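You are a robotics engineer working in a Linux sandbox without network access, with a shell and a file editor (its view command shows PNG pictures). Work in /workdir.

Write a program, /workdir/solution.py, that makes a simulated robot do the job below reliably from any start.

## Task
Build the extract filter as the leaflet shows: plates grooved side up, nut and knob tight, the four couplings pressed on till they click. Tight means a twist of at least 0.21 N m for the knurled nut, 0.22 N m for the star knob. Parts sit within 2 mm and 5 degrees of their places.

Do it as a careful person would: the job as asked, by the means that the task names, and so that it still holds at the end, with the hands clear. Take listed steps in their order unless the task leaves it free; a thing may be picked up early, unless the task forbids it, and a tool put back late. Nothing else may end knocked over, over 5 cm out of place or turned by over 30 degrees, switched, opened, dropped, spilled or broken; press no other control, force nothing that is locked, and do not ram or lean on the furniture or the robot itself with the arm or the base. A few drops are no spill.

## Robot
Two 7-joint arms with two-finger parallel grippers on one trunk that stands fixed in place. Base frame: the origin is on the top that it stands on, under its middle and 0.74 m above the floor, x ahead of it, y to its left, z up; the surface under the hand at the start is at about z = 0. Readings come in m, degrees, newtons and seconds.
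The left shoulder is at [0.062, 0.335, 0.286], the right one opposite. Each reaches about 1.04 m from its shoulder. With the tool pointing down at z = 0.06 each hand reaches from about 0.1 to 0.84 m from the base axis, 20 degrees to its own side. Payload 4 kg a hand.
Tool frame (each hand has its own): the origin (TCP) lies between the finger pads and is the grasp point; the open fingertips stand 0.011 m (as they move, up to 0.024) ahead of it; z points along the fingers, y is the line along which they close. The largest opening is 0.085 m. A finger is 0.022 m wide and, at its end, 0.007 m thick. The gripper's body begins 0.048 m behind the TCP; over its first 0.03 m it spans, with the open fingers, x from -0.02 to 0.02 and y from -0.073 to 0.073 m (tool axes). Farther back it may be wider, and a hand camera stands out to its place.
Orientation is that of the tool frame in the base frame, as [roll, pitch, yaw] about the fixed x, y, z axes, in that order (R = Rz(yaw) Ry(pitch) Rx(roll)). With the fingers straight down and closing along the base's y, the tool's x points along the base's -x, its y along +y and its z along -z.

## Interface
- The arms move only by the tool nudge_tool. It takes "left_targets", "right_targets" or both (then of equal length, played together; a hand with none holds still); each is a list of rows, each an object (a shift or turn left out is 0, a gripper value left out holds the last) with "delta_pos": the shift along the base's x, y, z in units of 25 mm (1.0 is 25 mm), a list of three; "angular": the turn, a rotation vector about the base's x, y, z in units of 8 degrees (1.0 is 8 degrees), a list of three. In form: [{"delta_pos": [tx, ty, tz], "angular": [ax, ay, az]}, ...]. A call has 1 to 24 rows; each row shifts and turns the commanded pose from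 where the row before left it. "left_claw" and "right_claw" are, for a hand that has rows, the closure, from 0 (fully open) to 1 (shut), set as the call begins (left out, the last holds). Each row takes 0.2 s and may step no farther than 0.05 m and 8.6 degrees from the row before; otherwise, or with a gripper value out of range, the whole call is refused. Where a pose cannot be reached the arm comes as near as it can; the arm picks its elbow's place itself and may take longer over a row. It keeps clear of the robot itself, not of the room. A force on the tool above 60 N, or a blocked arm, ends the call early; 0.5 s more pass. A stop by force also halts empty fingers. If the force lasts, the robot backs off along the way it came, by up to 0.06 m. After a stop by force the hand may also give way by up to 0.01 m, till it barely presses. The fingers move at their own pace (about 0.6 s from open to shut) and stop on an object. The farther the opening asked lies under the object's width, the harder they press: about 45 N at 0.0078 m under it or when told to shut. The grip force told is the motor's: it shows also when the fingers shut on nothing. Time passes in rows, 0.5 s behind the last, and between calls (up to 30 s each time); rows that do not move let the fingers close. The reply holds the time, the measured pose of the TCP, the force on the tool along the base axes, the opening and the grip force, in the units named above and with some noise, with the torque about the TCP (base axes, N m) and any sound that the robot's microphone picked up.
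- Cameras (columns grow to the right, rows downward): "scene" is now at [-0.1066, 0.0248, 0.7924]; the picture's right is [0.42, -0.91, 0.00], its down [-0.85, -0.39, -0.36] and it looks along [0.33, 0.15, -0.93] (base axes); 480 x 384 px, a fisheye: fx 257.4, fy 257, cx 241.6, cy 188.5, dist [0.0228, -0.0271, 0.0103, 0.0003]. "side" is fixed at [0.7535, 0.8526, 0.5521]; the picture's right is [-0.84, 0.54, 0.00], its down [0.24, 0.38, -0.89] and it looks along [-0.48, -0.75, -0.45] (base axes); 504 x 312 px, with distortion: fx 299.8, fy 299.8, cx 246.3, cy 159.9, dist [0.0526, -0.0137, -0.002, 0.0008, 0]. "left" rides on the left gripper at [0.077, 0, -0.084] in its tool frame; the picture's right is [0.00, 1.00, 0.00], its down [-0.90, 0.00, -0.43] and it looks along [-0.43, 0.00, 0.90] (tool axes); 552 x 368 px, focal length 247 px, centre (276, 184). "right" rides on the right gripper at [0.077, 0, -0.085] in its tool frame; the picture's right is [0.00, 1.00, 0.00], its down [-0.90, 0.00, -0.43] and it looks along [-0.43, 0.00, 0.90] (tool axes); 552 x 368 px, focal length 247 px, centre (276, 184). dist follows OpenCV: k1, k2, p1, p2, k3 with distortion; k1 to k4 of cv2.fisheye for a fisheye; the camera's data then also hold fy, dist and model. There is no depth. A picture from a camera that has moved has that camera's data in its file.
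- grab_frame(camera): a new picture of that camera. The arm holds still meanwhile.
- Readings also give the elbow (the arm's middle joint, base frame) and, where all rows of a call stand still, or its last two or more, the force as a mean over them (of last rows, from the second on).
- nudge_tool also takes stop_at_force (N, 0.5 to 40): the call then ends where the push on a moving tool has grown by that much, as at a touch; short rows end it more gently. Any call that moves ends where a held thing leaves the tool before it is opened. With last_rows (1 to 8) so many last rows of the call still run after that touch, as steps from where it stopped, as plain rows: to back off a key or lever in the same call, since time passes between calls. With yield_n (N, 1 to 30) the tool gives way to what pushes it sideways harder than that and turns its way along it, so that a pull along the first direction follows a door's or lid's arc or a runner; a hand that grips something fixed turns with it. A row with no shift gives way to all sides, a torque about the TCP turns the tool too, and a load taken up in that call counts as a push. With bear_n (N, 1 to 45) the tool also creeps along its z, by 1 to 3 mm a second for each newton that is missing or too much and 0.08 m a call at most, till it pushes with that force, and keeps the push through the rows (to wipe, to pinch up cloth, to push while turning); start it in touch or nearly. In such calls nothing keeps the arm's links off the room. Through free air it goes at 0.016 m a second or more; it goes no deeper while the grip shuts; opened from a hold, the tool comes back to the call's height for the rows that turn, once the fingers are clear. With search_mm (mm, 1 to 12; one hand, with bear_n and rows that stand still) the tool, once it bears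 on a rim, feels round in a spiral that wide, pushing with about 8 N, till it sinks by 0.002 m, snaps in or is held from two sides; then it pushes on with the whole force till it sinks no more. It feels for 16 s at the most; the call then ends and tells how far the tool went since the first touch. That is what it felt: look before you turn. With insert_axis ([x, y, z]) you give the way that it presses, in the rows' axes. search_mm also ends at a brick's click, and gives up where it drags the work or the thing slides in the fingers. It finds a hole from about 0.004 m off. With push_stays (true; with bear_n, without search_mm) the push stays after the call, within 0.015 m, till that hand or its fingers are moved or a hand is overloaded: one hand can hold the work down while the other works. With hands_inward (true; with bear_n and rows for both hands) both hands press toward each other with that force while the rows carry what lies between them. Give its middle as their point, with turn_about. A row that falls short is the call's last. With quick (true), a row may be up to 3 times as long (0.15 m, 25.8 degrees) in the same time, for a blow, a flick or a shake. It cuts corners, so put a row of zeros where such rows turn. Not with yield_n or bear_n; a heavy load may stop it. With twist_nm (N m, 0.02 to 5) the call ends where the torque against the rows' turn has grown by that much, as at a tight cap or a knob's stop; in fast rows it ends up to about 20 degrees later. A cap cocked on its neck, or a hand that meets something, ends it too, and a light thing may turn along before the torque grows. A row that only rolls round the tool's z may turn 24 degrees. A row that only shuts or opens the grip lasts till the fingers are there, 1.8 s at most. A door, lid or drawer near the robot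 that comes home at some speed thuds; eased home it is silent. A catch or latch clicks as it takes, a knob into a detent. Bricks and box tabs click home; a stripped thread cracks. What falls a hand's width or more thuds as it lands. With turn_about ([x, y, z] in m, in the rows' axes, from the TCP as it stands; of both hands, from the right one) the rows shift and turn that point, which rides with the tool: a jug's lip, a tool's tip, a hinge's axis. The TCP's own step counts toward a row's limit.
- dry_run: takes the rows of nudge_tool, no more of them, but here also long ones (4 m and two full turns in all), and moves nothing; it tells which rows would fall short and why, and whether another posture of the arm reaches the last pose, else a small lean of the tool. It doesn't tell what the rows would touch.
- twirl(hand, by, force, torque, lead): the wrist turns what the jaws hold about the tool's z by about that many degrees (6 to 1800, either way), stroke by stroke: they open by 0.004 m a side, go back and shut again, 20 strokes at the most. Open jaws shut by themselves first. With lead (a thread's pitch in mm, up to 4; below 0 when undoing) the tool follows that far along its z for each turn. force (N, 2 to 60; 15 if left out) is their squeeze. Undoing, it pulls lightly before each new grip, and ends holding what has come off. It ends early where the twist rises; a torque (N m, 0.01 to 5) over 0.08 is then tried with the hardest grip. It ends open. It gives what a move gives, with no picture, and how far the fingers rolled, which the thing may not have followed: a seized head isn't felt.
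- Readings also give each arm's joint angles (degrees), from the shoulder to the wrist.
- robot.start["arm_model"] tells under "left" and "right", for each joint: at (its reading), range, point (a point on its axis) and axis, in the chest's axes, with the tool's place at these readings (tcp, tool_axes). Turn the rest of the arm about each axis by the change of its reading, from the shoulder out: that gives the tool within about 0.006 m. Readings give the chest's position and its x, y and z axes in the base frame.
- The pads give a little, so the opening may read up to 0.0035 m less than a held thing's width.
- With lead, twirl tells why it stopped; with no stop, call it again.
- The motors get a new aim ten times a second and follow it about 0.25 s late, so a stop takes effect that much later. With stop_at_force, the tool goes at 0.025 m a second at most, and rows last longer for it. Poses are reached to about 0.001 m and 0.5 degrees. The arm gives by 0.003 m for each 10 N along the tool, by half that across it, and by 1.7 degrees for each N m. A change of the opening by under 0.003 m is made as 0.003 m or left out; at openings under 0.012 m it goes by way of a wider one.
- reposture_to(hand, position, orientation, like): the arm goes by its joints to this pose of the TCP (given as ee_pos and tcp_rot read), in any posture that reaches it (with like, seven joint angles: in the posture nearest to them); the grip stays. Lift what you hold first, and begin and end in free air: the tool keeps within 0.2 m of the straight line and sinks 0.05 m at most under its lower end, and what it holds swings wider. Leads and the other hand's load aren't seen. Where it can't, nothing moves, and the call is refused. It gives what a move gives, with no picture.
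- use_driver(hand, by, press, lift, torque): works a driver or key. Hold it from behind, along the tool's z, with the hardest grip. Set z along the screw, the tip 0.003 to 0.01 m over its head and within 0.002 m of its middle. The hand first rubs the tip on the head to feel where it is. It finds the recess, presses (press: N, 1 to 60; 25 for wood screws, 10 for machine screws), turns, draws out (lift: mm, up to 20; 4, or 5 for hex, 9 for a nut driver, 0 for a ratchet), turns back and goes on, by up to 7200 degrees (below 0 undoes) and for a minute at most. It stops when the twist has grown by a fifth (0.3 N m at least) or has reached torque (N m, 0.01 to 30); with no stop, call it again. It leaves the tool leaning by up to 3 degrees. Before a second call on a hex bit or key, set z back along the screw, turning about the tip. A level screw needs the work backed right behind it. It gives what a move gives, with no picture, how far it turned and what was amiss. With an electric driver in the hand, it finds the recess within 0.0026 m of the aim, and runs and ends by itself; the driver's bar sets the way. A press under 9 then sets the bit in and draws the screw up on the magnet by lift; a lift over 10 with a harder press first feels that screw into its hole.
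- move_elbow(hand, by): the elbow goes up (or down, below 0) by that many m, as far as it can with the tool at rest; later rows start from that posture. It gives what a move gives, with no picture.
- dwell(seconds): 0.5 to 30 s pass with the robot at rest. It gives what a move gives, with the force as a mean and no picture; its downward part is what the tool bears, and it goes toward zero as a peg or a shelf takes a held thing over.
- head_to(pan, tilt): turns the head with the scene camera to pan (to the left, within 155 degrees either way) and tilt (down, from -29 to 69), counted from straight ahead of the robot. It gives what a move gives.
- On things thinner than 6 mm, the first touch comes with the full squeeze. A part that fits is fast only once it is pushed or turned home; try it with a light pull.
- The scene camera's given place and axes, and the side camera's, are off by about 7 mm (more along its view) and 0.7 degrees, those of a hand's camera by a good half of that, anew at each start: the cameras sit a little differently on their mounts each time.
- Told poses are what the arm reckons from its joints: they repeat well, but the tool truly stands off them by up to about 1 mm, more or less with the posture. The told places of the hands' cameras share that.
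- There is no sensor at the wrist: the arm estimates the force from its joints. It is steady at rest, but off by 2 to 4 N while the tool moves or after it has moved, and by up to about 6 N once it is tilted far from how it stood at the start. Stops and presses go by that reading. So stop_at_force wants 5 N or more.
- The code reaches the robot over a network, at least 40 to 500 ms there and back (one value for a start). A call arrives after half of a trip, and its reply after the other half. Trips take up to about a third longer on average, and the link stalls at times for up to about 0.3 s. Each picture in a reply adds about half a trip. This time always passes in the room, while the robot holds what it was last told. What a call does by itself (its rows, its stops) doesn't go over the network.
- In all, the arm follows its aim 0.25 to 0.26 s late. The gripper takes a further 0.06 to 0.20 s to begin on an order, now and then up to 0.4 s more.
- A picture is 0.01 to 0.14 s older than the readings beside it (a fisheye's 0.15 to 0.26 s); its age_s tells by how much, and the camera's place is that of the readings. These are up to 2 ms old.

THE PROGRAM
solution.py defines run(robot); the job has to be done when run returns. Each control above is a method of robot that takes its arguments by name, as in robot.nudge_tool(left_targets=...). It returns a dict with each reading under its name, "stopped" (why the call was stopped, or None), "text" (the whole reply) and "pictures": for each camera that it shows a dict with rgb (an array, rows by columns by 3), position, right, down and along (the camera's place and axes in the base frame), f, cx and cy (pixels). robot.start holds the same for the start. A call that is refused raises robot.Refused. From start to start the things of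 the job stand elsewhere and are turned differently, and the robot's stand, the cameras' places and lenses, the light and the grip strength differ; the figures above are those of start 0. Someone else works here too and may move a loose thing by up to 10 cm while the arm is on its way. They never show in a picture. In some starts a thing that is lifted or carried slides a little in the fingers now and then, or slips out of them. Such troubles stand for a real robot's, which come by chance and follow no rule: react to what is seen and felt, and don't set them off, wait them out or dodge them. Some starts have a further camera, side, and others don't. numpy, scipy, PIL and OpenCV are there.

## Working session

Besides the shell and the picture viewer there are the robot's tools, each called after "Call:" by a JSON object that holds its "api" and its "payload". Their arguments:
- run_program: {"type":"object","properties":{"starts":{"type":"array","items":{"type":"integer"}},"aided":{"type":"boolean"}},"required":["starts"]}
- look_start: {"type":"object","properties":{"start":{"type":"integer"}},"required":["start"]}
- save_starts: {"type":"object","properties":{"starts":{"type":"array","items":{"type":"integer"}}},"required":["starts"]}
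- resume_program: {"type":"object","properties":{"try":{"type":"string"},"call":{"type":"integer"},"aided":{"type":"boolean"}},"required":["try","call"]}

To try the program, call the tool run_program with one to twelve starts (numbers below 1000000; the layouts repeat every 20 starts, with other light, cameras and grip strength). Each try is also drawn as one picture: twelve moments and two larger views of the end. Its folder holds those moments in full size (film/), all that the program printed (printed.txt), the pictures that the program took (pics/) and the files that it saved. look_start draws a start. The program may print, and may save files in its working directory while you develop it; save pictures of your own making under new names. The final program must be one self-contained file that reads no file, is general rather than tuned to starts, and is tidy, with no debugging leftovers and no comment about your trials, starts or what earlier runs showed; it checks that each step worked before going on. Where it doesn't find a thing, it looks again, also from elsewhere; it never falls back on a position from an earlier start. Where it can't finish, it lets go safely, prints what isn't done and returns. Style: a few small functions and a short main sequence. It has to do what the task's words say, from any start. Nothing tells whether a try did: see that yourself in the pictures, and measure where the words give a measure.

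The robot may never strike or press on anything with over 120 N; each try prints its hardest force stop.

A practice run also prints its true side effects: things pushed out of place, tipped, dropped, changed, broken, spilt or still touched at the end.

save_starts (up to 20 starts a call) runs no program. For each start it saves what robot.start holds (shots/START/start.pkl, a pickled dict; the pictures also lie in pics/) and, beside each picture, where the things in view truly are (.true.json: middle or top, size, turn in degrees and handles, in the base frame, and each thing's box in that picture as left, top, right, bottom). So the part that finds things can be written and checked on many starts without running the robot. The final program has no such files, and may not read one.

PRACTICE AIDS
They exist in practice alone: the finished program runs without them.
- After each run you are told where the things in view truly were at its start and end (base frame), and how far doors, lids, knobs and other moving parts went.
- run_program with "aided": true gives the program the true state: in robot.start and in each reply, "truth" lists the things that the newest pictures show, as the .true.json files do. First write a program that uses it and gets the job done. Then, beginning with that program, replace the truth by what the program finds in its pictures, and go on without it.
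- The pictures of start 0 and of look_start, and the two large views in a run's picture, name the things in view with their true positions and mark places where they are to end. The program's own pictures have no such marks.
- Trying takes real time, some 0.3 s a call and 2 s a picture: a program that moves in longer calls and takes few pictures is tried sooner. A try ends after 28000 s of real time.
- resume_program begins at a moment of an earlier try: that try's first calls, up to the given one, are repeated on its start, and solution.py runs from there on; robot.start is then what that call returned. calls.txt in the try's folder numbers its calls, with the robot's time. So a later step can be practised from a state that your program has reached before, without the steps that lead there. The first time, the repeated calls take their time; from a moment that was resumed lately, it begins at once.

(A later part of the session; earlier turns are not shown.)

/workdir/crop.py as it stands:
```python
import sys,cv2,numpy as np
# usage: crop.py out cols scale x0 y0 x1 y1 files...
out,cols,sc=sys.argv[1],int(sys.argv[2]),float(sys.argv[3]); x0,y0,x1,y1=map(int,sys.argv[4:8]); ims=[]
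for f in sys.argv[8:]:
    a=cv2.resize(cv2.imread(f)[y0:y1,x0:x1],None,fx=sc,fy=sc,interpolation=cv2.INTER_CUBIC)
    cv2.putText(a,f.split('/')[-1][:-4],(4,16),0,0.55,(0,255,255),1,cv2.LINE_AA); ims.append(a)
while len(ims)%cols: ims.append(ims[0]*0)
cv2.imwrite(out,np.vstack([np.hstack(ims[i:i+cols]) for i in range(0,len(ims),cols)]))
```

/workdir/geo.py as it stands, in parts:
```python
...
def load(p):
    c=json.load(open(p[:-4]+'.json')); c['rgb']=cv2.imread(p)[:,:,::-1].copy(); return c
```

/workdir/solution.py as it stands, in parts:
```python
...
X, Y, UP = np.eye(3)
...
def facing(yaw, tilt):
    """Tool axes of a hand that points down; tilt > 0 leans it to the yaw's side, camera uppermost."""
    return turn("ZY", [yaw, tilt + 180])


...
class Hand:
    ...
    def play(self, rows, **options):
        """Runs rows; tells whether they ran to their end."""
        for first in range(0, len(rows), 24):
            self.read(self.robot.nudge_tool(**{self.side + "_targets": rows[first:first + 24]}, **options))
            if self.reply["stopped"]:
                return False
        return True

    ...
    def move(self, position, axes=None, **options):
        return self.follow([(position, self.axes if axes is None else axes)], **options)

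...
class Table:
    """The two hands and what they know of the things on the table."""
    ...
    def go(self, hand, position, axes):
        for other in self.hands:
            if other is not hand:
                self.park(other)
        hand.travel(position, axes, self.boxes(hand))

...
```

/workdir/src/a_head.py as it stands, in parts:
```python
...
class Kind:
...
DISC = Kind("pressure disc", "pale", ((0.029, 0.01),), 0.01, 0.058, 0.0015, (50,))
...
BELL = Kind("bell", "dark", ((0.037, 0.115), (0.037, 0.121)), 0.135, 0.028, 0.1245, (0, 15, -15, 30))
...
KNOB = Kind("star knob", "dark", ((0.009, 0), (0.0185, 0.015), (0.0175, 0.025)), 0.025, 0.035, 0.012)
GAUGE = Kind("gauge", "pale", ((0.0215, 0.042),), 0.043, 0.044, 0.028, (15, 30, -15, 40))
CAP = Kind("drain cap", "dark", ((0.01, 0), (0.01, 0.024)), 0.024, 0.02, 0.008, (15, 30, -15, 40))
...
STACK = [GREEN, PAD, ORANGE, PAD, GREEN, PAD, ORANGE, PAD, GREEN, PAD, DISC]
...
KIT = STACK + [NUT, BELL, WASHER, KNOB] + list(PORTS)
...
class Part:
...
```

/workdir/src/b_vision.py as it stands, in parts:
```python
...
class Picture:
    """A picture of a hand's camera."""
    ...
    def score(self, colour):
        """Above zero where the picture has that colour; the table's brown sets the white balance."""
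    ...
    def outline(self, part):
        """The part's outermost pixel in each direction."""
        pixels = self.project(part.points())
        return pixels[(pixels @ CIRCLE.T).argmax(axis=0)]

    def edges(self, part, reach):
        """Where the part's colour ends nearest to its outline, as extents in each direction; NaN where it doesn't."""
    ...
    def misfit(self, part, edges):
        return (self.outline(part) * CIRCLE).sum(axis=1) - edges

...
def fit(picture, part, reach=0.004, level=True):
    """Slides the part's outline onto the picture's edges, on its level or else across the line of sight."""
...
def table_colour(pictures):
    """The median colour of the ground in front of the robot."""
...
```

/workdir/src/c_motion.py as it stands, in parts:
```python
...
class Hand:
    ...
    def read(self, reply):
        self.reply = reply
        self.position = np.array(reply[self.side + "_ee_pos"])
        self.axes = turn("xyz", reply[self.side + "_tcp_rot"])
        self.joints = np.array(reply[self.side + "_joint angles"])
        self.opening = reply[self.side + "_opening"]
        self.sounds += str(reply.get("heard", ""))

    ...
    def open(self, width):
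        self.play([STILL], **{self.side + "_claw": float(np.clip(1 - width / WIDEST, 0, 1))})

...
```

```bash
cd /workdir; ls -l --time-style=full-iso runs/007_start*/printed.txt runs/007_start0/solution.py | awk '{print $7}' | tr '\n' ' '; cd runs/019_start0; grep -E "line_up|bear_n|STOP|stopped in" log.txt | cut -c1-150 | sed 's/stopped in row.*/STOP/' ; python3 ../../crop.py ../../tmp/a.png 6 2 190 160 360 340 fit_{088,110,132,154}.jpg $(grep line_up log.txt | grep pad | tail -4 | awk '{printf "fit_%03d.jpg ",$1}') fit_455.jpg fit_518.jpg $(grep line_up log.txt | grep -E "washer|nut" | awk '{printf "fit_%03d.jpg ",$1}')
```

```text
21:51:59.605320266 21:51:27.570311455 21:52:00.516716484 21:51:38.900759480 21:51:19.368714980 21:51:46.645139208 21:51:23.970328560 21:51:50.638886570 21:51:21.101191211 21:51:53.386105407 21:51:59.136716434 88 fit line_up green plate [0.2888 0.1088 0.1983] shift mm [-1.2 -0.5  0.1] match 0.83
110 fit line_up filter pad [0.289  0.1073 0.1987] shift mm [-0.8 -1.2 -0. ] match 0.56
115 play r 204.0 [0.2966 0.1079 0.1427] yaw -20 tilt 50 F [-2.2, 0.4, 2.1] op 0.0575 foot [0.2888 0.1093 0.1255] STOP
116 play r 216.6 [0.2967 0.1077 0.0635] yaw -20 tilt 50 F [-1.0, -0.3, 2.6] op 0.0575 foot [0.2889 0.1091 0.0463]   2 ['bear_n', 'search_mm', 'insert_
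132 fit line_up orange plate [0.2878 0.1088 0.1993] shift mm [-1.3 -0.6  0.1] match 0.92
154 fit line_up filter pad [0.2887 0.108  0.1985] shift mm [-0.6 -1.1 -0. ] match 0.52
160 play r 273.5 [0.2967 0.1082 0.1319] yaw -19 tilt 49 F [-1.3, -1.3, 3.1] op 0.0559 foot [0.2892 0.1094 0.1145] STOP
170 play r 301.0 [ 0.4369 -0.1527  0.022 ] yaw -259 tilt 50 F [1.7, -1.1, 0.8] op 0.0559 foot [ 0.4395 -0.1598  0.0046] STOP
226 fit line_up filter pad [0.2878 0.1089 0.1986] shift mm [-0.8 -0.8  0. ] match 0.52
257 fit line_up green plate [0.2902 0.1118 0.199 ] shift mm [0.3 1.  0.2] match 0.83
284 fit line_up filter pad [0.2887 0.1084 0.199 ] shift mm [-0.8 -1.   0. ] match 0.52
313 fit line_up orange plate [0.2901 0.1109 0.2002] shift mm [0.5 0.8 0.2] match 0.83
340 fit line_up filter pad [0.2887 0.1088 0.1988] shift mm [-1.  -0.7  0.1] match 0.54
371 fit line_up green plate [0.2904 0.1117 0.1998] shift mm [0.5 1.1 0.2] match 0.81
405 fit line_up filter pad [0.2875 0.1082 0.1993] shift mm [-1.2 -0.5  0.1] match 0.52
434 fit line_up pressure disc [0.2897 0.1104 0.1981] shift mm [0.5 0.2 0.1] match 0.60
498 fit line_up knurled nut [0.2895 0.1094 0.1986] shift mm [ 0.7  0.2 -0.5] match 0.77
694 fit line_up bell [0.2899 0.1094 0.199 ] shift mm [ 0.1 -0.1 -0.2] match 0.23
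700 play r 1412.0 [0.2875 0.1116 0.2037] yaw -220 tilt -14 F [1.2, -0.4, -0.6] op 0.0289 foot [0.2934 0.107  0.0527] STOP
701 play r 1423.6 [0.2886 0.1119 0.1785] yaw -220 tilt -14 F [0.0, -0.4, 0.8] op 0.0289 foot [0.2941 0.1068 0.0275] STOP
718 fit line_up sealing washer [0.2874 0.1091 0.1976] shift mm [-1.3 -0.5 -1.4] match 1.00
722 play r 1457.1 [0.2951 0.1084 0.2003] yaw -9 tilt -14 F [2.2, -0.1, -1.8] op 0.0208 foot [0.2892 0.1086 0.1703] STOP
```

View /workdir/tmp/a.png

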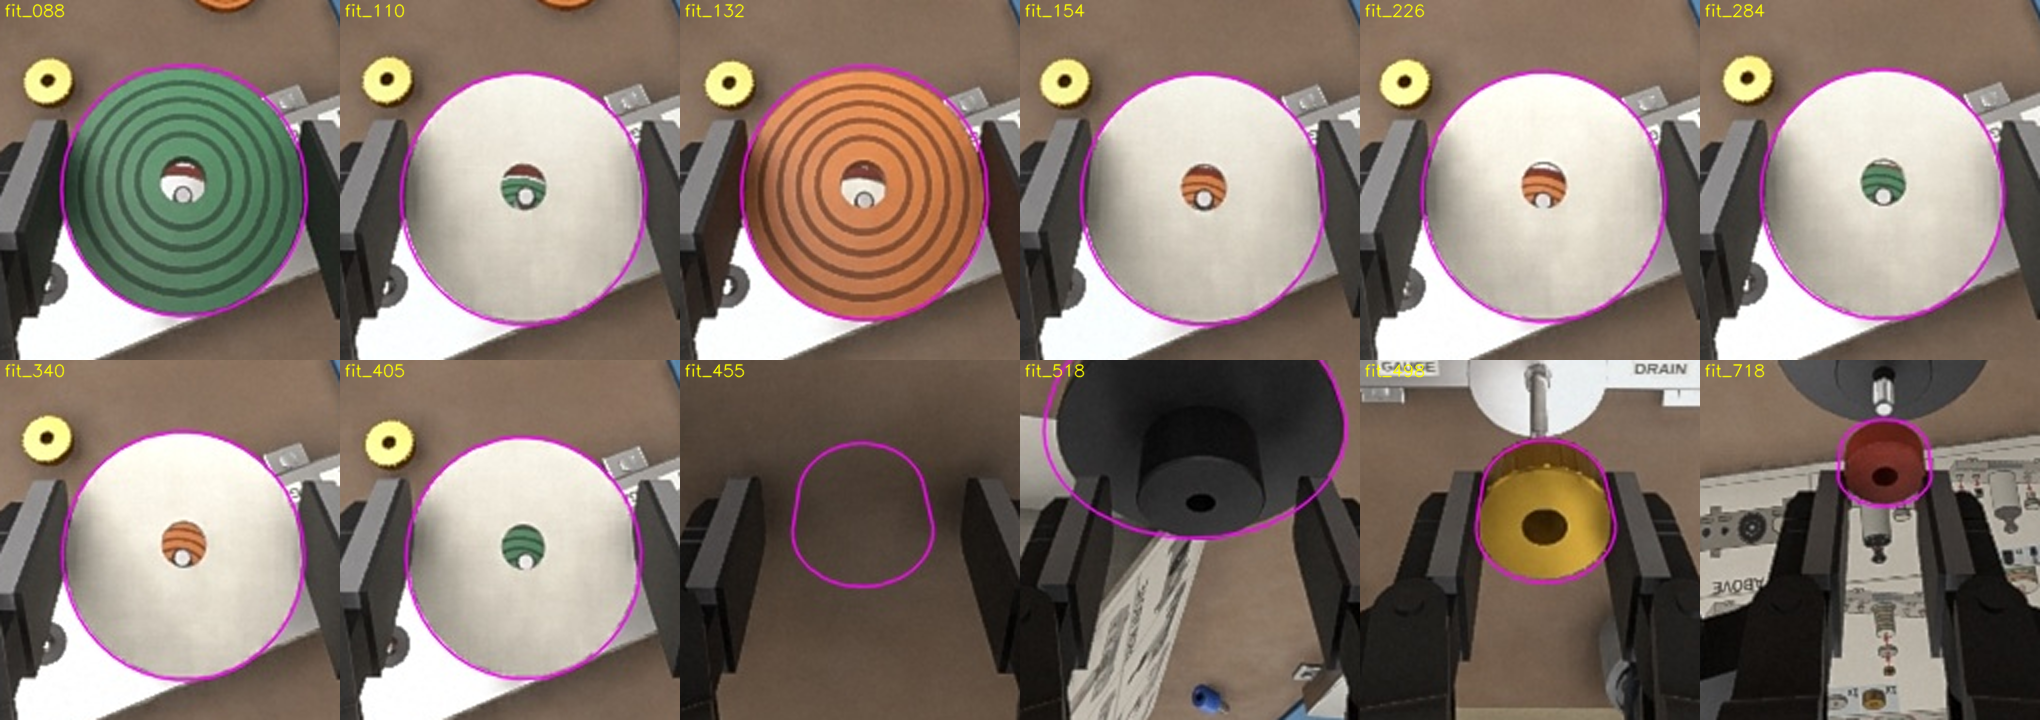

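```bash
cd /workdir/runs/019_start0; cat > ../../lg.sh <<'E'
#!/bin/bash
# lg.sh run from to
cut -c1-220 runs/$1*/log.txt | sed -E 's/stopped in row ([0-9]+) \([a-z]+ hand\): (.{14}).*( [0-9]+ \[.*)/STOP\1 \2\3/; s/stop_at_force/saf/; s/  +/ /g' | awk -v a=$2 -v b=$3 '$1+0>=a && $1+0<=b && $0 !~ /^ / && $2!="placing"'
E
chmod +x ../../lg.sh; cd ../..; ./lg.sh 019_start0 718 723; echo; ./lg.sh 019_start0 764 780; echo; ./lg.sh 019_start0 205 212; echo;  ./lg.sh 019_start0 236 242; echo; ./lg.sh 019_start0 296 303; grep -E "^ *(77[0-9]) " runs/019_start0/calls.txt | cut -c1-200
```

```text
718 fit line_up sealing washer [0.2874 0.1091 0.1976] shift mm [-1.3 -0.5 -1.4] match 1.00
719 play r 1452.8 [0.2951 0.1089 0.2212] yaw -9 tilt -14 F [0.3, 0.0, -0.6] op 0.0184 foot [0.2892 0.1092 0.1912] 1 []
720 play r 1453.7 [0.295 0.1089 0.2131] yaw -9 tilt -14 F [0.0, 0.7, -1.6] op 0.0184 foot [0.2891 0.1091 0.1831] 1 ['saf']
721 play r 1456.0 [0.2957 0.1085 0.2053] yaw -9 tilt -14 F [-0.9, 0.5, -1.5] op 0.0184 foot [0.2898 0.1087 0.1753] 9 ['saf']
722 play r 1457.1 [0.2951 0.1084 0.2003] yaw -9 tilt -14 F [2.2, -0.1, -1.8] op 0.0208 foot [0.2892 0.1086 0.1703] STOP1 the force on t 1 ['saf']
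722 !!! Setback: the sealing washer did not go down to its place
723 play l 1457.9 [0.3386 0.5605 0.3999] yaw -269 tilt 12 F [0.1, -0.4, 2.3] op 0.0853 1 ['left_claw']

765 play r 1520.8 [0.3002 0.0191 0.3803] yaw -90 tilt 12 F [0.4, 1.2, -0.9] op 0.0853 10 []
766 play r 1522.3 [0.2992 0.0211 0.3805] yaw -89 tilt 12 F [0.3, 0.4, -0.8] op 0.0853 1 []
766 travel [ 22.5 10.6 -33.6 84.5 -1.2 76.9 34.9] [50. 8. -0. 86. -8. 77. 41.]
767 gather 
767 taking 41.3 left sealing washer [ 0.3987 -0.2404 0. ] yaw -180 tilt 15
768 play r 1524.5 [0.2994 0.0204 0.3995] yaw -90 tilt 12 F [-0.5, 0.8, -0.9] op 0.0853 1 []
769 play r 1528.8 [ 0.3397 -0.5595 0.3995] yaw -89 tilt 12 F [0.2, 0.9, -0.5] op 0.0853 18 []
770 play r 1529.6 [ 0.3395 -0.5596 0.4003] yaw -90 tilt 12 F [0.4, 0.8, -0.4] op 0.0853 1 []
770 travel [-48.3 12.4 -2. 76.4 -8.1 99.6 135.3] [-46. 13. -0. 76. -8. 100. 136.]
772 play l 1537.7 [ 0.5245 -0.0938 0.4 ] yaw -191 tilt 9 F [0.7, -1.4, 3.3] op 0.0853 36 []
773 play l 1539.4 [ 0.524 -0.0945 0.3795] yaw -191 tilt 9 F [-1.1, -2.3, 2.2] op 0.0853 1 []
775 play l 1544.3 [ 0.4081 -0.2319 0.3779] yaw -181 tilt 15 F [0.6, -2.1, 3.2] op 0.0853 5 []
775 !!! Setback: the left arm found no way to its place
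776 play l 1545.2 [ 0.4078 -0.2312 0.3824] yaw -181 tilt 15 F [0.1, -2.1, 2.1] op 0.0853 1 []
778 play l 1549.4 [ 0.2405 -0.113 0.3941] yaw -223 tilt 16 F [-0.9, -1.0, 2.1] op 0.0853 34 []
779 play l 1550.1 [ 0.2406 -0.1131 0.4001] yaw -223 tilt 16 F [0.5, -1.4, 1.9] op 0.0853 1 []
780 reposture l 1558.8 [0.3401 0.56 0.3998] yaw -269 tilt 12 F [-0.8, -1.4, 3.0] op 0.0853 [-45.2 12.8 1.7 76.1 -8.5 100.1 135.9]

206 play r 355.1 [ 0.2395 -0.2002 0.3806] yaw -90 tilt 12 F [-0.8, 0.5, 0.3] op 0.0848 7 []
207 play r 355.9 [ 0.2402 -0.2005 0.3796] yaw -90 tilt 12 F [-0.6, 0.1, 0.6] op 0.0848 1 []
207 travel [-18.1 -18.7 -23.1 107.4 -19.2 89.3 86.1] [ 20. -17. -0. 108. -11. 85. 71.]
209 play r 359.8 [0.3 0.0194 0.38 ] yaw -90 tilt 11 F [0.2, 0.1, -0.9] op 0.0848 13 []
210 play r 360.7 [0.3 0.0194 0.38 ] yaw -90 tilt 11 F [0.1, 0.2, -0.9] op 0.0848 1 []
211 reposture r 363.6 [0.2998 0.0192 0.3803] yaw -89 tilt 11 F [0.2, 0.9, -0.4] op 0.0848 [48.1 8.2 -2. 85.2 -7.5 77.6 41.1]
212 play r 365.1 [0.3002 0.021 0.38 ] yaw -89 tilt 12 F [0.4, 0.9, -0.6] op 0.0848 1 []
212 travel [47.9 8. -2.1 85.8 -7.7 76.7 41.2] [50. 8. -0. 86. -8. 77. 41.]

237 play r 409.8 [ 0.3399 -0.5596 0.4004] yaw -90 tilt 11 F [0.6, 0.7, 0.1] op 0.0705 26 []
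238 play r 410.5 [ 0.3404 -0.5606 0.3996] yaw -90 tilt 11 F [0.4, 0.8, 0.9] op 0.0705 1 []
238 travel [-45.4 12.6 1.5 76.3 -8.5 99.7 136.2] [-46. 13. -0. 76. -8. 100. 136.]
239 play l 415.2 [ 0.1165 -0.0466 0.4 ] yaw -20 tilt 50 F [-0.9, -0.3, 0.5] op 0.0853 20 []
240 play l 416.0 [ 0.1165 -0.046 0.3801] yaw -20 tilt 50 F [-2.2, -1.2, 1.4] op 0.0853 1 []
241 reposture l 418.7 [ 0.1176 -0.0461 0.3801] yaw -20 tilt 50 F [-1.5, -0.6, 0.3] op 0.0853 [ 57.5 32.9 -1.5 68.2 -32. 117.5 135.9]
242 play l 420.8 [ 0.1179 -0.0459 0.0918] yaw -20 tilt 50 F [-2.2, 0.7, 1.9] op 0.0853 7 []
242 travel [ 57.8 53.8 -0.8 87.3 -28.1 82.9 156.4] [ 58. 54. 0. 87. -29. 83. 157.]

296 play r 524.1 [ 0.3404 -0.56 0.4003] yaw -89 tilt 11 F [0.0, 0.7, -0.1] op 0.0705 1 []
296 travel [-43.2 12.3 4.5 76.5 -9.1 99.6 137. ] [-46. 13. -0. 76. -8. 100. 136.]
298 play l 535.5 [ 0.0507 -0.2187 0.3999] yaw -198 tilt 48 F [1.3, 0.3, 0.9] op 0.0705 46 []
299 play l 536.2 [ 0.0512 -0.2189 0.3806] yaw -198 tilt 48 F [0.8, -1.5, 2.2] op 0.0705 1 []
301 play l 538.1 [ 0.009 -0.2222 0.3799] yaw -199 tilt 50 F [1.5, -0.2, 2.1] op 0.0705 1 []
301 reposture l 538.1 [ 0.009 -0.2222 0.3799] yaw -199 tilt 50 F [1.5, -0.2, 2.1] op 0.0705 [ 93.6 46.4 -61.4 64.5 83.1 116.3 -115.6]
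302 play l 540.0 [ 0.0087 -0.2225 0.0922] yaw -200 tilt 50 F [0.9, 0.0, 0.0] op 0.0705 7 []
302 travel [ 95.7 65.2 -47.1 84.1 84.9 95.9 -146.7] [ 120. 54. 0. 85. 56. 66. -136.]
303 play l 541.0 [ 0.0086 -0.2222 0.0918] yaw -200 tilt 50 F [1.1, -0.6, 0.2] op 0.0764 1 ['left_claw']
770 1535.7 s nudge_tool
771 1537.7 s nudge_tool
772 1539.4 s nudge_tool
773 1544.3 s nudge_tool
774 1545.2 s nudge_tool
775 1546.4 s nudge_tool
776 1549.4 s nudge_tool
777 1550.1 s nudge_tool
778 1558.8 s reposture_to
779 1559.6 s nudge_tool
```

```bash
cd /workdir; cat > tmp/rp.py <<'E'
import sys,glob,re,pickle,os; sys.path.insert(0,'.')
from geo import load
for f in sorted(glob.glob('src/*.py')): exec(open(f).read())
np.set_printoptions(suppress=True,precision=4,linewidth=200)
class H: pass
def open_run(name):
    d=glob.glob('runs/%s'%name)[0]; log=open(d+'/log.txt').read(); hands={}; P={}
    for side in ('left','right'):
        h=hands[side]=H(); h.side=side; h.mount=np.zeros(6)
        m=re.findall(r'calibrate %s \[(.*?)\] \[(.*?)\]'%side,log)
        if m: h.mount=np.r_[np.array(m[-1][0].split(),float)/1000,np.radians(np.array(m[-1][1].split(),float))]
        fs=[f for f in sorted(glob.glob(d+'/pics/*_%s.png'%side)) if '/000_' not in f]
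        own={int(os.path.basename(f).split('_')[0]):Picture(load(f),h) for f in fs}; P.update(own)
        h.table_colour=table_colour([own[k] for k in sorted(own)[:3]])
    return P,log
def draw(p,parts,im=None):
    im=p.rgb[:,:,::-1].copy() if im is None else im
    for q in parts: cv2.polylines(im,[(p.outline(q)*16).astype('i4')],True,(255,0,255),1,cv2.LINE_AA,4)
    return im
COL={'table':(60,80,110),'brass':(0,255,255),'green':(0,200,0),'orange':(0,140,255),'red':(0,0,255),'tray':(160,110,0),'blue':(255,0,0),'pale':(255,255,255),'dark':(90,0,90)}
def classes(p):
    im=np.zeros_like(p.rgb)
    for k,c in COL.items(): im[p.score(k)>0]=c
    return im
E
cat > tmp/t3.py <<'E'
import sys; sys.path.insert(0,'tmp')
from rp import *
P,log=open_run('019_start0'); print(sorted(P))
def refine(kind,foot,make,x0,upto=9999,lo=0):
    views=[]
    for n,p in P.items():
        if not lo<=n<=upto: continue
        q=fit(p,Part(kind,np.array(foot)),0.006)
        if q.match>.2 and np.linalg.norm(q.foot-foot)<.008: views.append((n,p,p.edges(q,5),q.match))
    f=lambda x:np.concatenate([np.nan_to_num(p.misfit(Part(replace(kind,circles=make(x[2:]/1000)),np.array(foot)+[x[0]/1000,x[1]/1000,0]),e)) for n,p,e,m in views])
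    r=least_squares(f,np.r_[0,0,x0],loss='cauchy',f_scale=.5); print(kind.name,len(views),r.x.round(1),'med',np.median(abs(r.fun[r.fun!=0])).round(2))
    K=replace(kind,circles=make(r.x[2:]/1000))
    print([(n,round(float(m),2),round(float(fit(p,Part(K,np.array(foot)),.006).match),2)) for n,p,e,m in views][::max(1,len(views)//14)])
refine(BELL,[.532,-.192,0],lambda x:((x[0],x[1]),(x[0],x[2])),[37,115,121],685)
refine(KNOB,[.394,-.389,0],lambda x:((x[0],0),(x[1],x[2]),(x[1],x[3])),[9,18.5,15,25])
refine(CAP,[.056,.206,0],lambda x:((x[0],0),(x[0],x[1])),[10,24])
refine(GAUGE,[.566,.399,0],lambda x:((x[0],x[1]),),[21.5,42])
refine(DISC,[.266,-.245,0],lambda x:((x[0],x[1]),),[29,10],415)
E
python3 tmp/t3.py
```

```text
[6, 9, 13, 20, 24, 27, 31, 36, 43, 46, 49, 60, 65, 73, 76, 79, 94, 98, 109, 124, 127, 134, 148, 151, 158, 172, 176, 182, 213, 216, 219, 222, 226, 232, 235, 239, 242, 247, 252, 255, 261, 281, 284, 295, 314, 317, 324, 345, 348, 355, 374, 377, 383, 403, 406, 416, 438, 441, 452, 470, 473, 482, 501, 504, 515, 518, 523, 529, 532, 535, 539, 543, 549, 569, 572, 582, 586, 589, 592, 595, 601, 604, 607, 610, 613, 617, 620, 631, 634, 637, 643, 646, 651, 656, 659, 669, 672, 676, 679, 682, 688, 691, 694, 697, 700, 704, 707, 717, 720, 724, 730, 733, 738, 743, 746, 752, 767, 770, 777, 796, 799, 802, 805, 808, 814, 818, 821, 824, 827, 846, 849, 852, 858, 861, 864, 884, 887, 890, 893, 896, 902, 905, 908, 911, 914, 934, 937, 940, 946, 949, 954]
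bell 19 [ -1.   -0.6  36.2 107.5 115.8] med 0.37
[(226, 1.0, 0.96), (595, 1.0, 1.0), (682, 1.0, 0.96), (24, 1.0, 1.0), (27, 0.88, 0.88), (239, 1.0, 1.0), (242, 0.81, 0.81), (532, 1.0, 1.0), (535, 0.85, 0.85), (569, 0.92, 0.92), (572, 0.33, 0.77), (607, 1.0, 1.0), (610, 0.79, 0.81), (617, 0.92, 0.92), (620, 0.21, 0.79), (646, 1.0, 1.0), (651, 0.85, 0.9), (656, 0.92, 0.92), (659, 0.21, 0.77)]
star knob 49 [-0.9 -0.7 10.4 18.1 14.4 20.9] med 0.41
[(65, 1.0, 0.85), (27, 1.0, 1.0), (232, 0.98, 1.0), (242, 1.0, 1.0), (441, 0.43, 0.47), (535, 1.0, 1.0), (607, 1.0, 1.0), (643, 1.0, 1.0), (688, 1.0, 1.0), (697, 1.0, 1.0), (733, 1.0, 1.0), (814, 1.0, 1.0), (824, 1.0, 1.0), (861, 1.0, 1.0), (905, 1.0, 1.0), (914, 1.0, 1.0), (954, 1.0, 1.0)]
drain cap 63 [-0.2 -0.5  9.5 21.7] med 0.36
[(9, 1.0, 1.0), (76, 1.0, 1.0), (222, 1.0, 1.0), (355, 1.0, 1.0), (518, 1.0, 1.0), (592, 1.0, 1.0), (676, 1.0, 1.0), (799, 1.0, 1.0), (852, 1.0, 1.0), (937, 1.0, 1.0), (43, 1.0, 1.0), (124, 0.8, 0.8), (158, 1.0, 1.0), (247, 1.0, 1.0), (452, 1.0, 1.0), (700, 1.0, 1.0)]
gauge 42 [-0.8 -1.2 21.9 41. ] med 0.3
[(6, 1.0, 1.0), (73, 1.0, 1.0), (213, 1.0, 1.0), (222, 1.0, 1.0), (416, 1.0, 1.0), (518, 1.0, 1.0), (589, 0.94, 0.92), (634, 1.0, 1.0), (676, 0.92, 0.92), (720, 1.0, 1.0), (802, 0.85, 0.85), (849, 1.0, 1.0), (890, 0.88, 0.88), (937, 1.0, 1.0)]
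pressure disc 15 [-1.2 -0.4 29.3  9. ] med 0.63
[(65, 1.0, 1.0), (226, 1.0, 1.0), (345, 1.0, 1.0), (403, 0.79, 0.79), (406, 0.77, 0.77), (20, 0.4, 0.4), (24, 1.0, 1.0), (27, 1.0, 1.0), (31, 1.0, 1.0), (94, 1.0, 1.0), (232, 0.77, 0.77), (235, 1.0, 1.0), (239, 1.0, 1.0), (242, 1.0, 1.0), (247, 1.0, 1.0)]
```

```bash
cd /workdir; python3 - <<'E'
s=open('tmp/rp.py').read()
s=s.replace("    return P,log","""    grabs=[int(l.split()[0]) for l in open(d+'/calls.txt') if 'grab_frame' in l]
    P=dict(zip(grabs[-len(P):],[P[k] for k in sorted(P)]))
    class Near(dict):
        def __missing__(s,n): return s[max(k for k in s if k<=n)]
    return Near(P),log""")
open('tmp/rp.py','w').write(s)
E
cat > tmp/t3.py <<'E'
import sys; sys.path.insert(0,'tmp')
from rp import *
P,log=open_run('019_start0'); ims=[]
for n,name,foot in re.findall(r'(\d+) fit line_up ([a-z ]+) \[(.*?)\]',log):
    k={x.name:x for x in KIT}[name]
    if k not in STACK: continue
    p=P[int(n)]; q=Part(k,np.array(foot.split(),float))
    p.score('pale'); p.scores['hole']=-p.scores[k.colour]
    h=fit(p,Part(Kind('hole','hole',((.0053,k.height*.7),)),q.foot),.002,level=False)
    e=p.edges(h,3); e0=p.edges(q,3)
    print(n,name,p.hand.side,((h.foot-q.foot)*1000).round(2),round(h.match,2),np.nanmedian(p.misfit(h,e)).round(2),np.nanmedian(p.misfit(q,e0)).round(2))
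    ims.append(cv2.resize(np.vstack([draw(p,[h])[215:285,240:315],classes(p)[215:285,240:315]]),None,fx=2.4,fy=2.4))
cv2.imwrite('tmp/a.png',np.hstack(ims))
E
python3 tmp/t3.py
```

```text
88 green plate right [ 0.26 -0.29 -0.06] 1.0 -0.15 0.85
110 filter pad right [-0.09  0.08  0.02] 0.96 -0.12 0.38
132 orange plate right [ 0.71 -0.62 -0.15] 1.0 -0.33 1.02
154 filter pad right [0.06 0.2  0.01] 1.0 -0.51 0.03
226 filter pad right [ 0.45 -0.07 -0.07] 0.85 -0.27 0.09
257 green plate left [-0.05 -0.48 -0.1 ] 1.0 0.21 0.9
284 filter pad right [ 0.11  0.16 -0.  ] 0.88 -0.16 -0.14
313 orange plate left [-0.29 -0.4  -0.09] 1.0 -0.11 0.56
340 filter pad right [-0.    0.17  0.01] 0.88 -0.49 -0.03
371 green plate left [-0.06 -0.47 -0.09] 1.0 0.4 0.78
405 filter pad right [-0.1  -0.11  0.01] 0.83 -0.22 0.13
434 pressure disc left [0.45 1.19 0.25] 0.44 1.05 1.04
```

View /workdir/tmp/a.png

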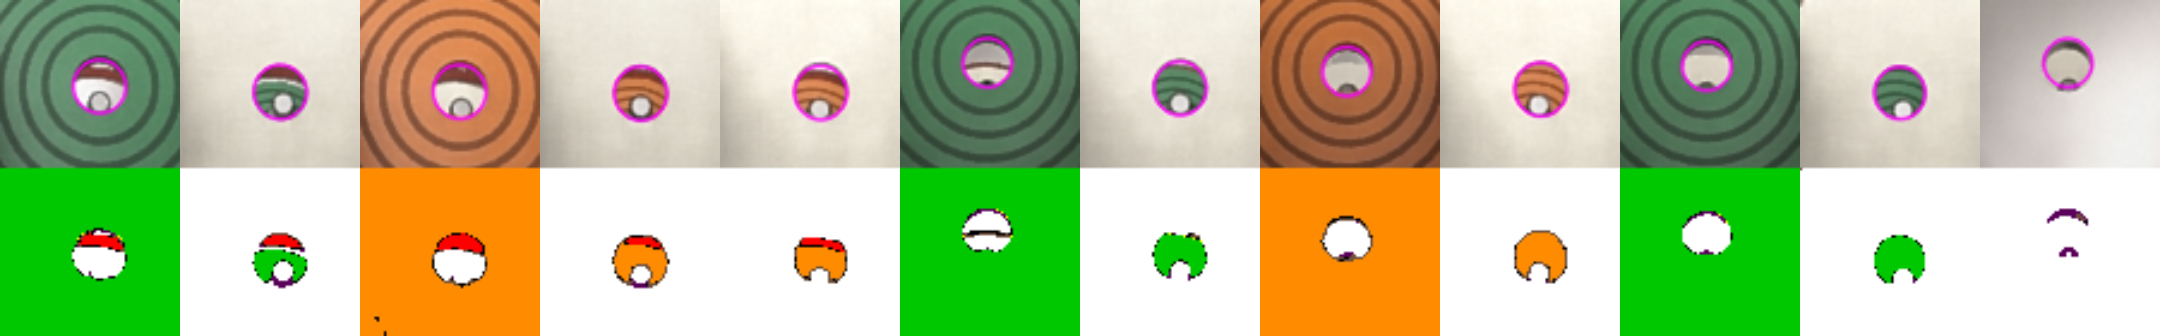

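```bash
cd /workdir; cat > dev/exp4.py <<'E'

def run(robot):
    t=Table(robot)
    for h,yaw in ((t.hands[1],-20),(t.hands[0],-110)):
        ax=facing(yaw,50); p=np.array([.297,.107,.30]); t.go(h,p,ax)
        j=h.joints; h.read(robot.move_elbow(hand=h.side,by=0.3)); print(h.side,j,h.joints,h.reply['time_s'],h.position-p)
        h.move(p,ax); h.move(p-.02*UP,ax)
        def e(): return tuple(np.round((h.position-p)[:2]*1000,1).tolist())
        def down(d,n,**k): h.play([{'delta_pos':[0,0,-d/n/.025]}]*n,**k); return e()
        print(' long',[down(.01,1,stop_at_force=7) for _ in range(4)])
        print(' still',[down(0,2) for _ in range(5)])
        print(' 1mm',[down(.001,1,stop_at_force=7) for _ in range(10)])
        print(' 3mm',[down(.003,3,stop_at_force=7) for _ in range(8)])
        h.move(p,ax); h.move(p-.02*UP,ax); out=[]
        for _ in range(14):
            c=(p-h.position)*.5; c[2]=-.002; h.play([{'delta_pos':list(c/2/.025)}]*2,stop_at_force=7); out.append(e())
        print(' trim',out)
E
cat src/*.py dev/exp4.py | sed '0,/^import itertools/s//import itertools/' > solution.py; sed -i 's/^def run(robot):\n    t=Table/&/' solution.py; echo "np.set_printoptions(suppress=True,precision=4)" >> solution.py
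```

```text
(no output)
```

Call:
{"api": "run_program", "payload": {"starts": [0]}}

```text
start 0: the program ran to its end; ended at 117 s after 104 calls; force stops 0; side effects: none; picture: runs/020_start0/film.png
truly, at the start (base frame, m): outlet plate middle [0.262, -0.102, 0.005], turned 9.0 degrees; filter pad middle [0.226, 0.486, 0.019], turned -95.0 degrees; inlet plate middle [0.018, -0.226, 0.005], turned 73.0 degrees; filter pad middle [0.218, 0.398, 0.019], turned -95.0 degrees; outlet plate middle [0.409, -0.135, 0.005], turned 78.0 degrees; filter pad middle [0.21, 0.31, 0.019], turned -95.0 degrees; inlet plate middle [0.127, 0.208, 0.005], turned 64.0 degrees; filter pad middle [0.302, 0.434, 0.019], turned -95.0 degrees; outlet plate middle [0.112, -0.044, 0.005], turned -75.0 degrees; filter pad middle [0.293, 0.347, 0.019], turned -95.0 degrees; pressure disc middle [0.266, -0.245, 0.005], turned 150.0 degrees; filter bell middle [0.532, -0.192, 0.068], turned 133.0 degrees; sealing washer middle [0.461, -0.298, 0.004], turned -111.0 degrees; knurled nut middle [0.167, 0.062, 0.007], turned 64.0 degrees; star knob middle [0.394, -0.389, 0.013], turned -110.0 degrees; inlet tail middle [0.411, 0.437, 0.011], turned -135.0 degrees
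truly, at the end (base frame, m): outlet plate middle [0.262, -0.102, 0.005], turned 9.0 degrees; filter pad middle [0.226, 0.486, 0.019], turned -95.0 degrees; inlet plate middle [0.018, -0.226, 0.005], turned 73.0 degrees; filter pad middle [0.218, 0.398, 0.019], turned -95.0 degrees; outlet plate middle [0.409, -0.135, 0.005], turned 78.0 degrees; filter pad middle [0.21, 0.31, 0.019], turned -95.0 degrees; inlet plate middle [0.127, 0.208, 0.005], turned 64.0 degrees; filter pad middle [0.302, 0.434, 0.019], turned -95.0 degrees; outlet plate middle [0.112, -0.044, 0.005], turned -75.0 degrees; filter pad middle [0.293, 0.347, 0.019], turned -95.0 degrees; pressure disc middle [0.266, -0.245, 0.005], turned 150.0 degrees; filter bell middle [0.532, -0.192, 0.068], turned 133.0 degrees; sealing washer middle [0.461, -0.298, 0.004], turned -111.0 degrees; knurled nut middle [0.167, 0.062, 0.007], turned 64.0 degrees; star knob middle [0.394, -0.389, 0.013], turned -110.0 degrees; inlet tail middle [0.411, 0.437, 0.011], turned -135.0 degrees
right [ 33.2  42.8  -8.7  65.9 -36.8  98.4 122.5] [ 33.3  42.7  -8.6  65.9 -36.8  98.3 122.4] 9.5 [ 0.0002 -0.0007 -0.0006]
 long [(0.4, -0.4), (0.1, -0.4), (0.3, -0.6), (0.6, -0.4)]
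 still [(0.3, -0.3), (0.3, -0.4), (0.3, -0.4), (0.3, -0.3), (0.3, -0.3)]
 1mm [(0.4, -0.4), (0.5, -0.2), (0.5, -0.4), (0.4, -0.3), (0.3, -0.4), (0.5, -0.4), (0.3, -0.2), (0.5, -0.4), (0.0, 0.7), (0.5, -0.4)]
 3mm [(0.1, 0.4), (0.0, 0.4), (0.5, 0.6), (0.5, 0.5), (0.5, 0.5), (0.6, 0.3), (0.6, 0.6), (0.2, 0.3)]
 trim [(0.5, -0.1), (0.5, -0.1), (-0.2, -0.1), (-0.2, 0.0), (-0.5, 0.1), (-0.4, 0.2), (-0.4, 0.3), (0.0, 0.1), (0.2, 0.1), (0.3, 0.2), (0.3, 0.2), (-0.3, -0.9), (-0.2, -0.8), (-0.1, -0.4)]
left [  89.2   30.2   28.8   92.2   22.4   95.7 -134.3] [  82.4   29.    18.2   91.8   25.3   97.7 -139. ] 74.7 [ 0.0007  0.0002 -0.0004]
 long [(-0.7, 0.0), (-0.6, 0.2), (-0.7, 0.1), (-0.8, 0.1)]
 still [(-0.9, 0.1), (-0.8, 0.1), (-0.8, 0.1), (-0.9, 0.1), (-0.8, 0.1)]
 1mm [(-0.6, 0.2), (-0.6, 0.2), (-0.7, 0.2), (-0.7, 0.2), (-0.9, 0.2), (-0.5, 0.0), (-0.7, -0.1), (-0.6, 0.3), (-0.6, 0.2), (-0.7, 0.3)]
 3mm [(-0.8, 0.2), (-0.6, -0.2), (-0.7, -0.2), (-0.7, -0.1), (-0.4, -0.2), (-0.5, 0.0), (-0.4, -0.3), (-0.9, 0.4)]
 trim [(0.1, 0.4), (0.1, -0.7), (-0.1, -0.2), (-0.1, -0.2), (0.1, -0.4), (-0.1, 0.3), (-0.1, 0.5), (0.1, 0.4), (0.2, -0.1), (-0.8, -0.7), (0.4, -0.3), (0.1, 0.2), (0.1, 0.3), (0.2, -0.1)]
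```

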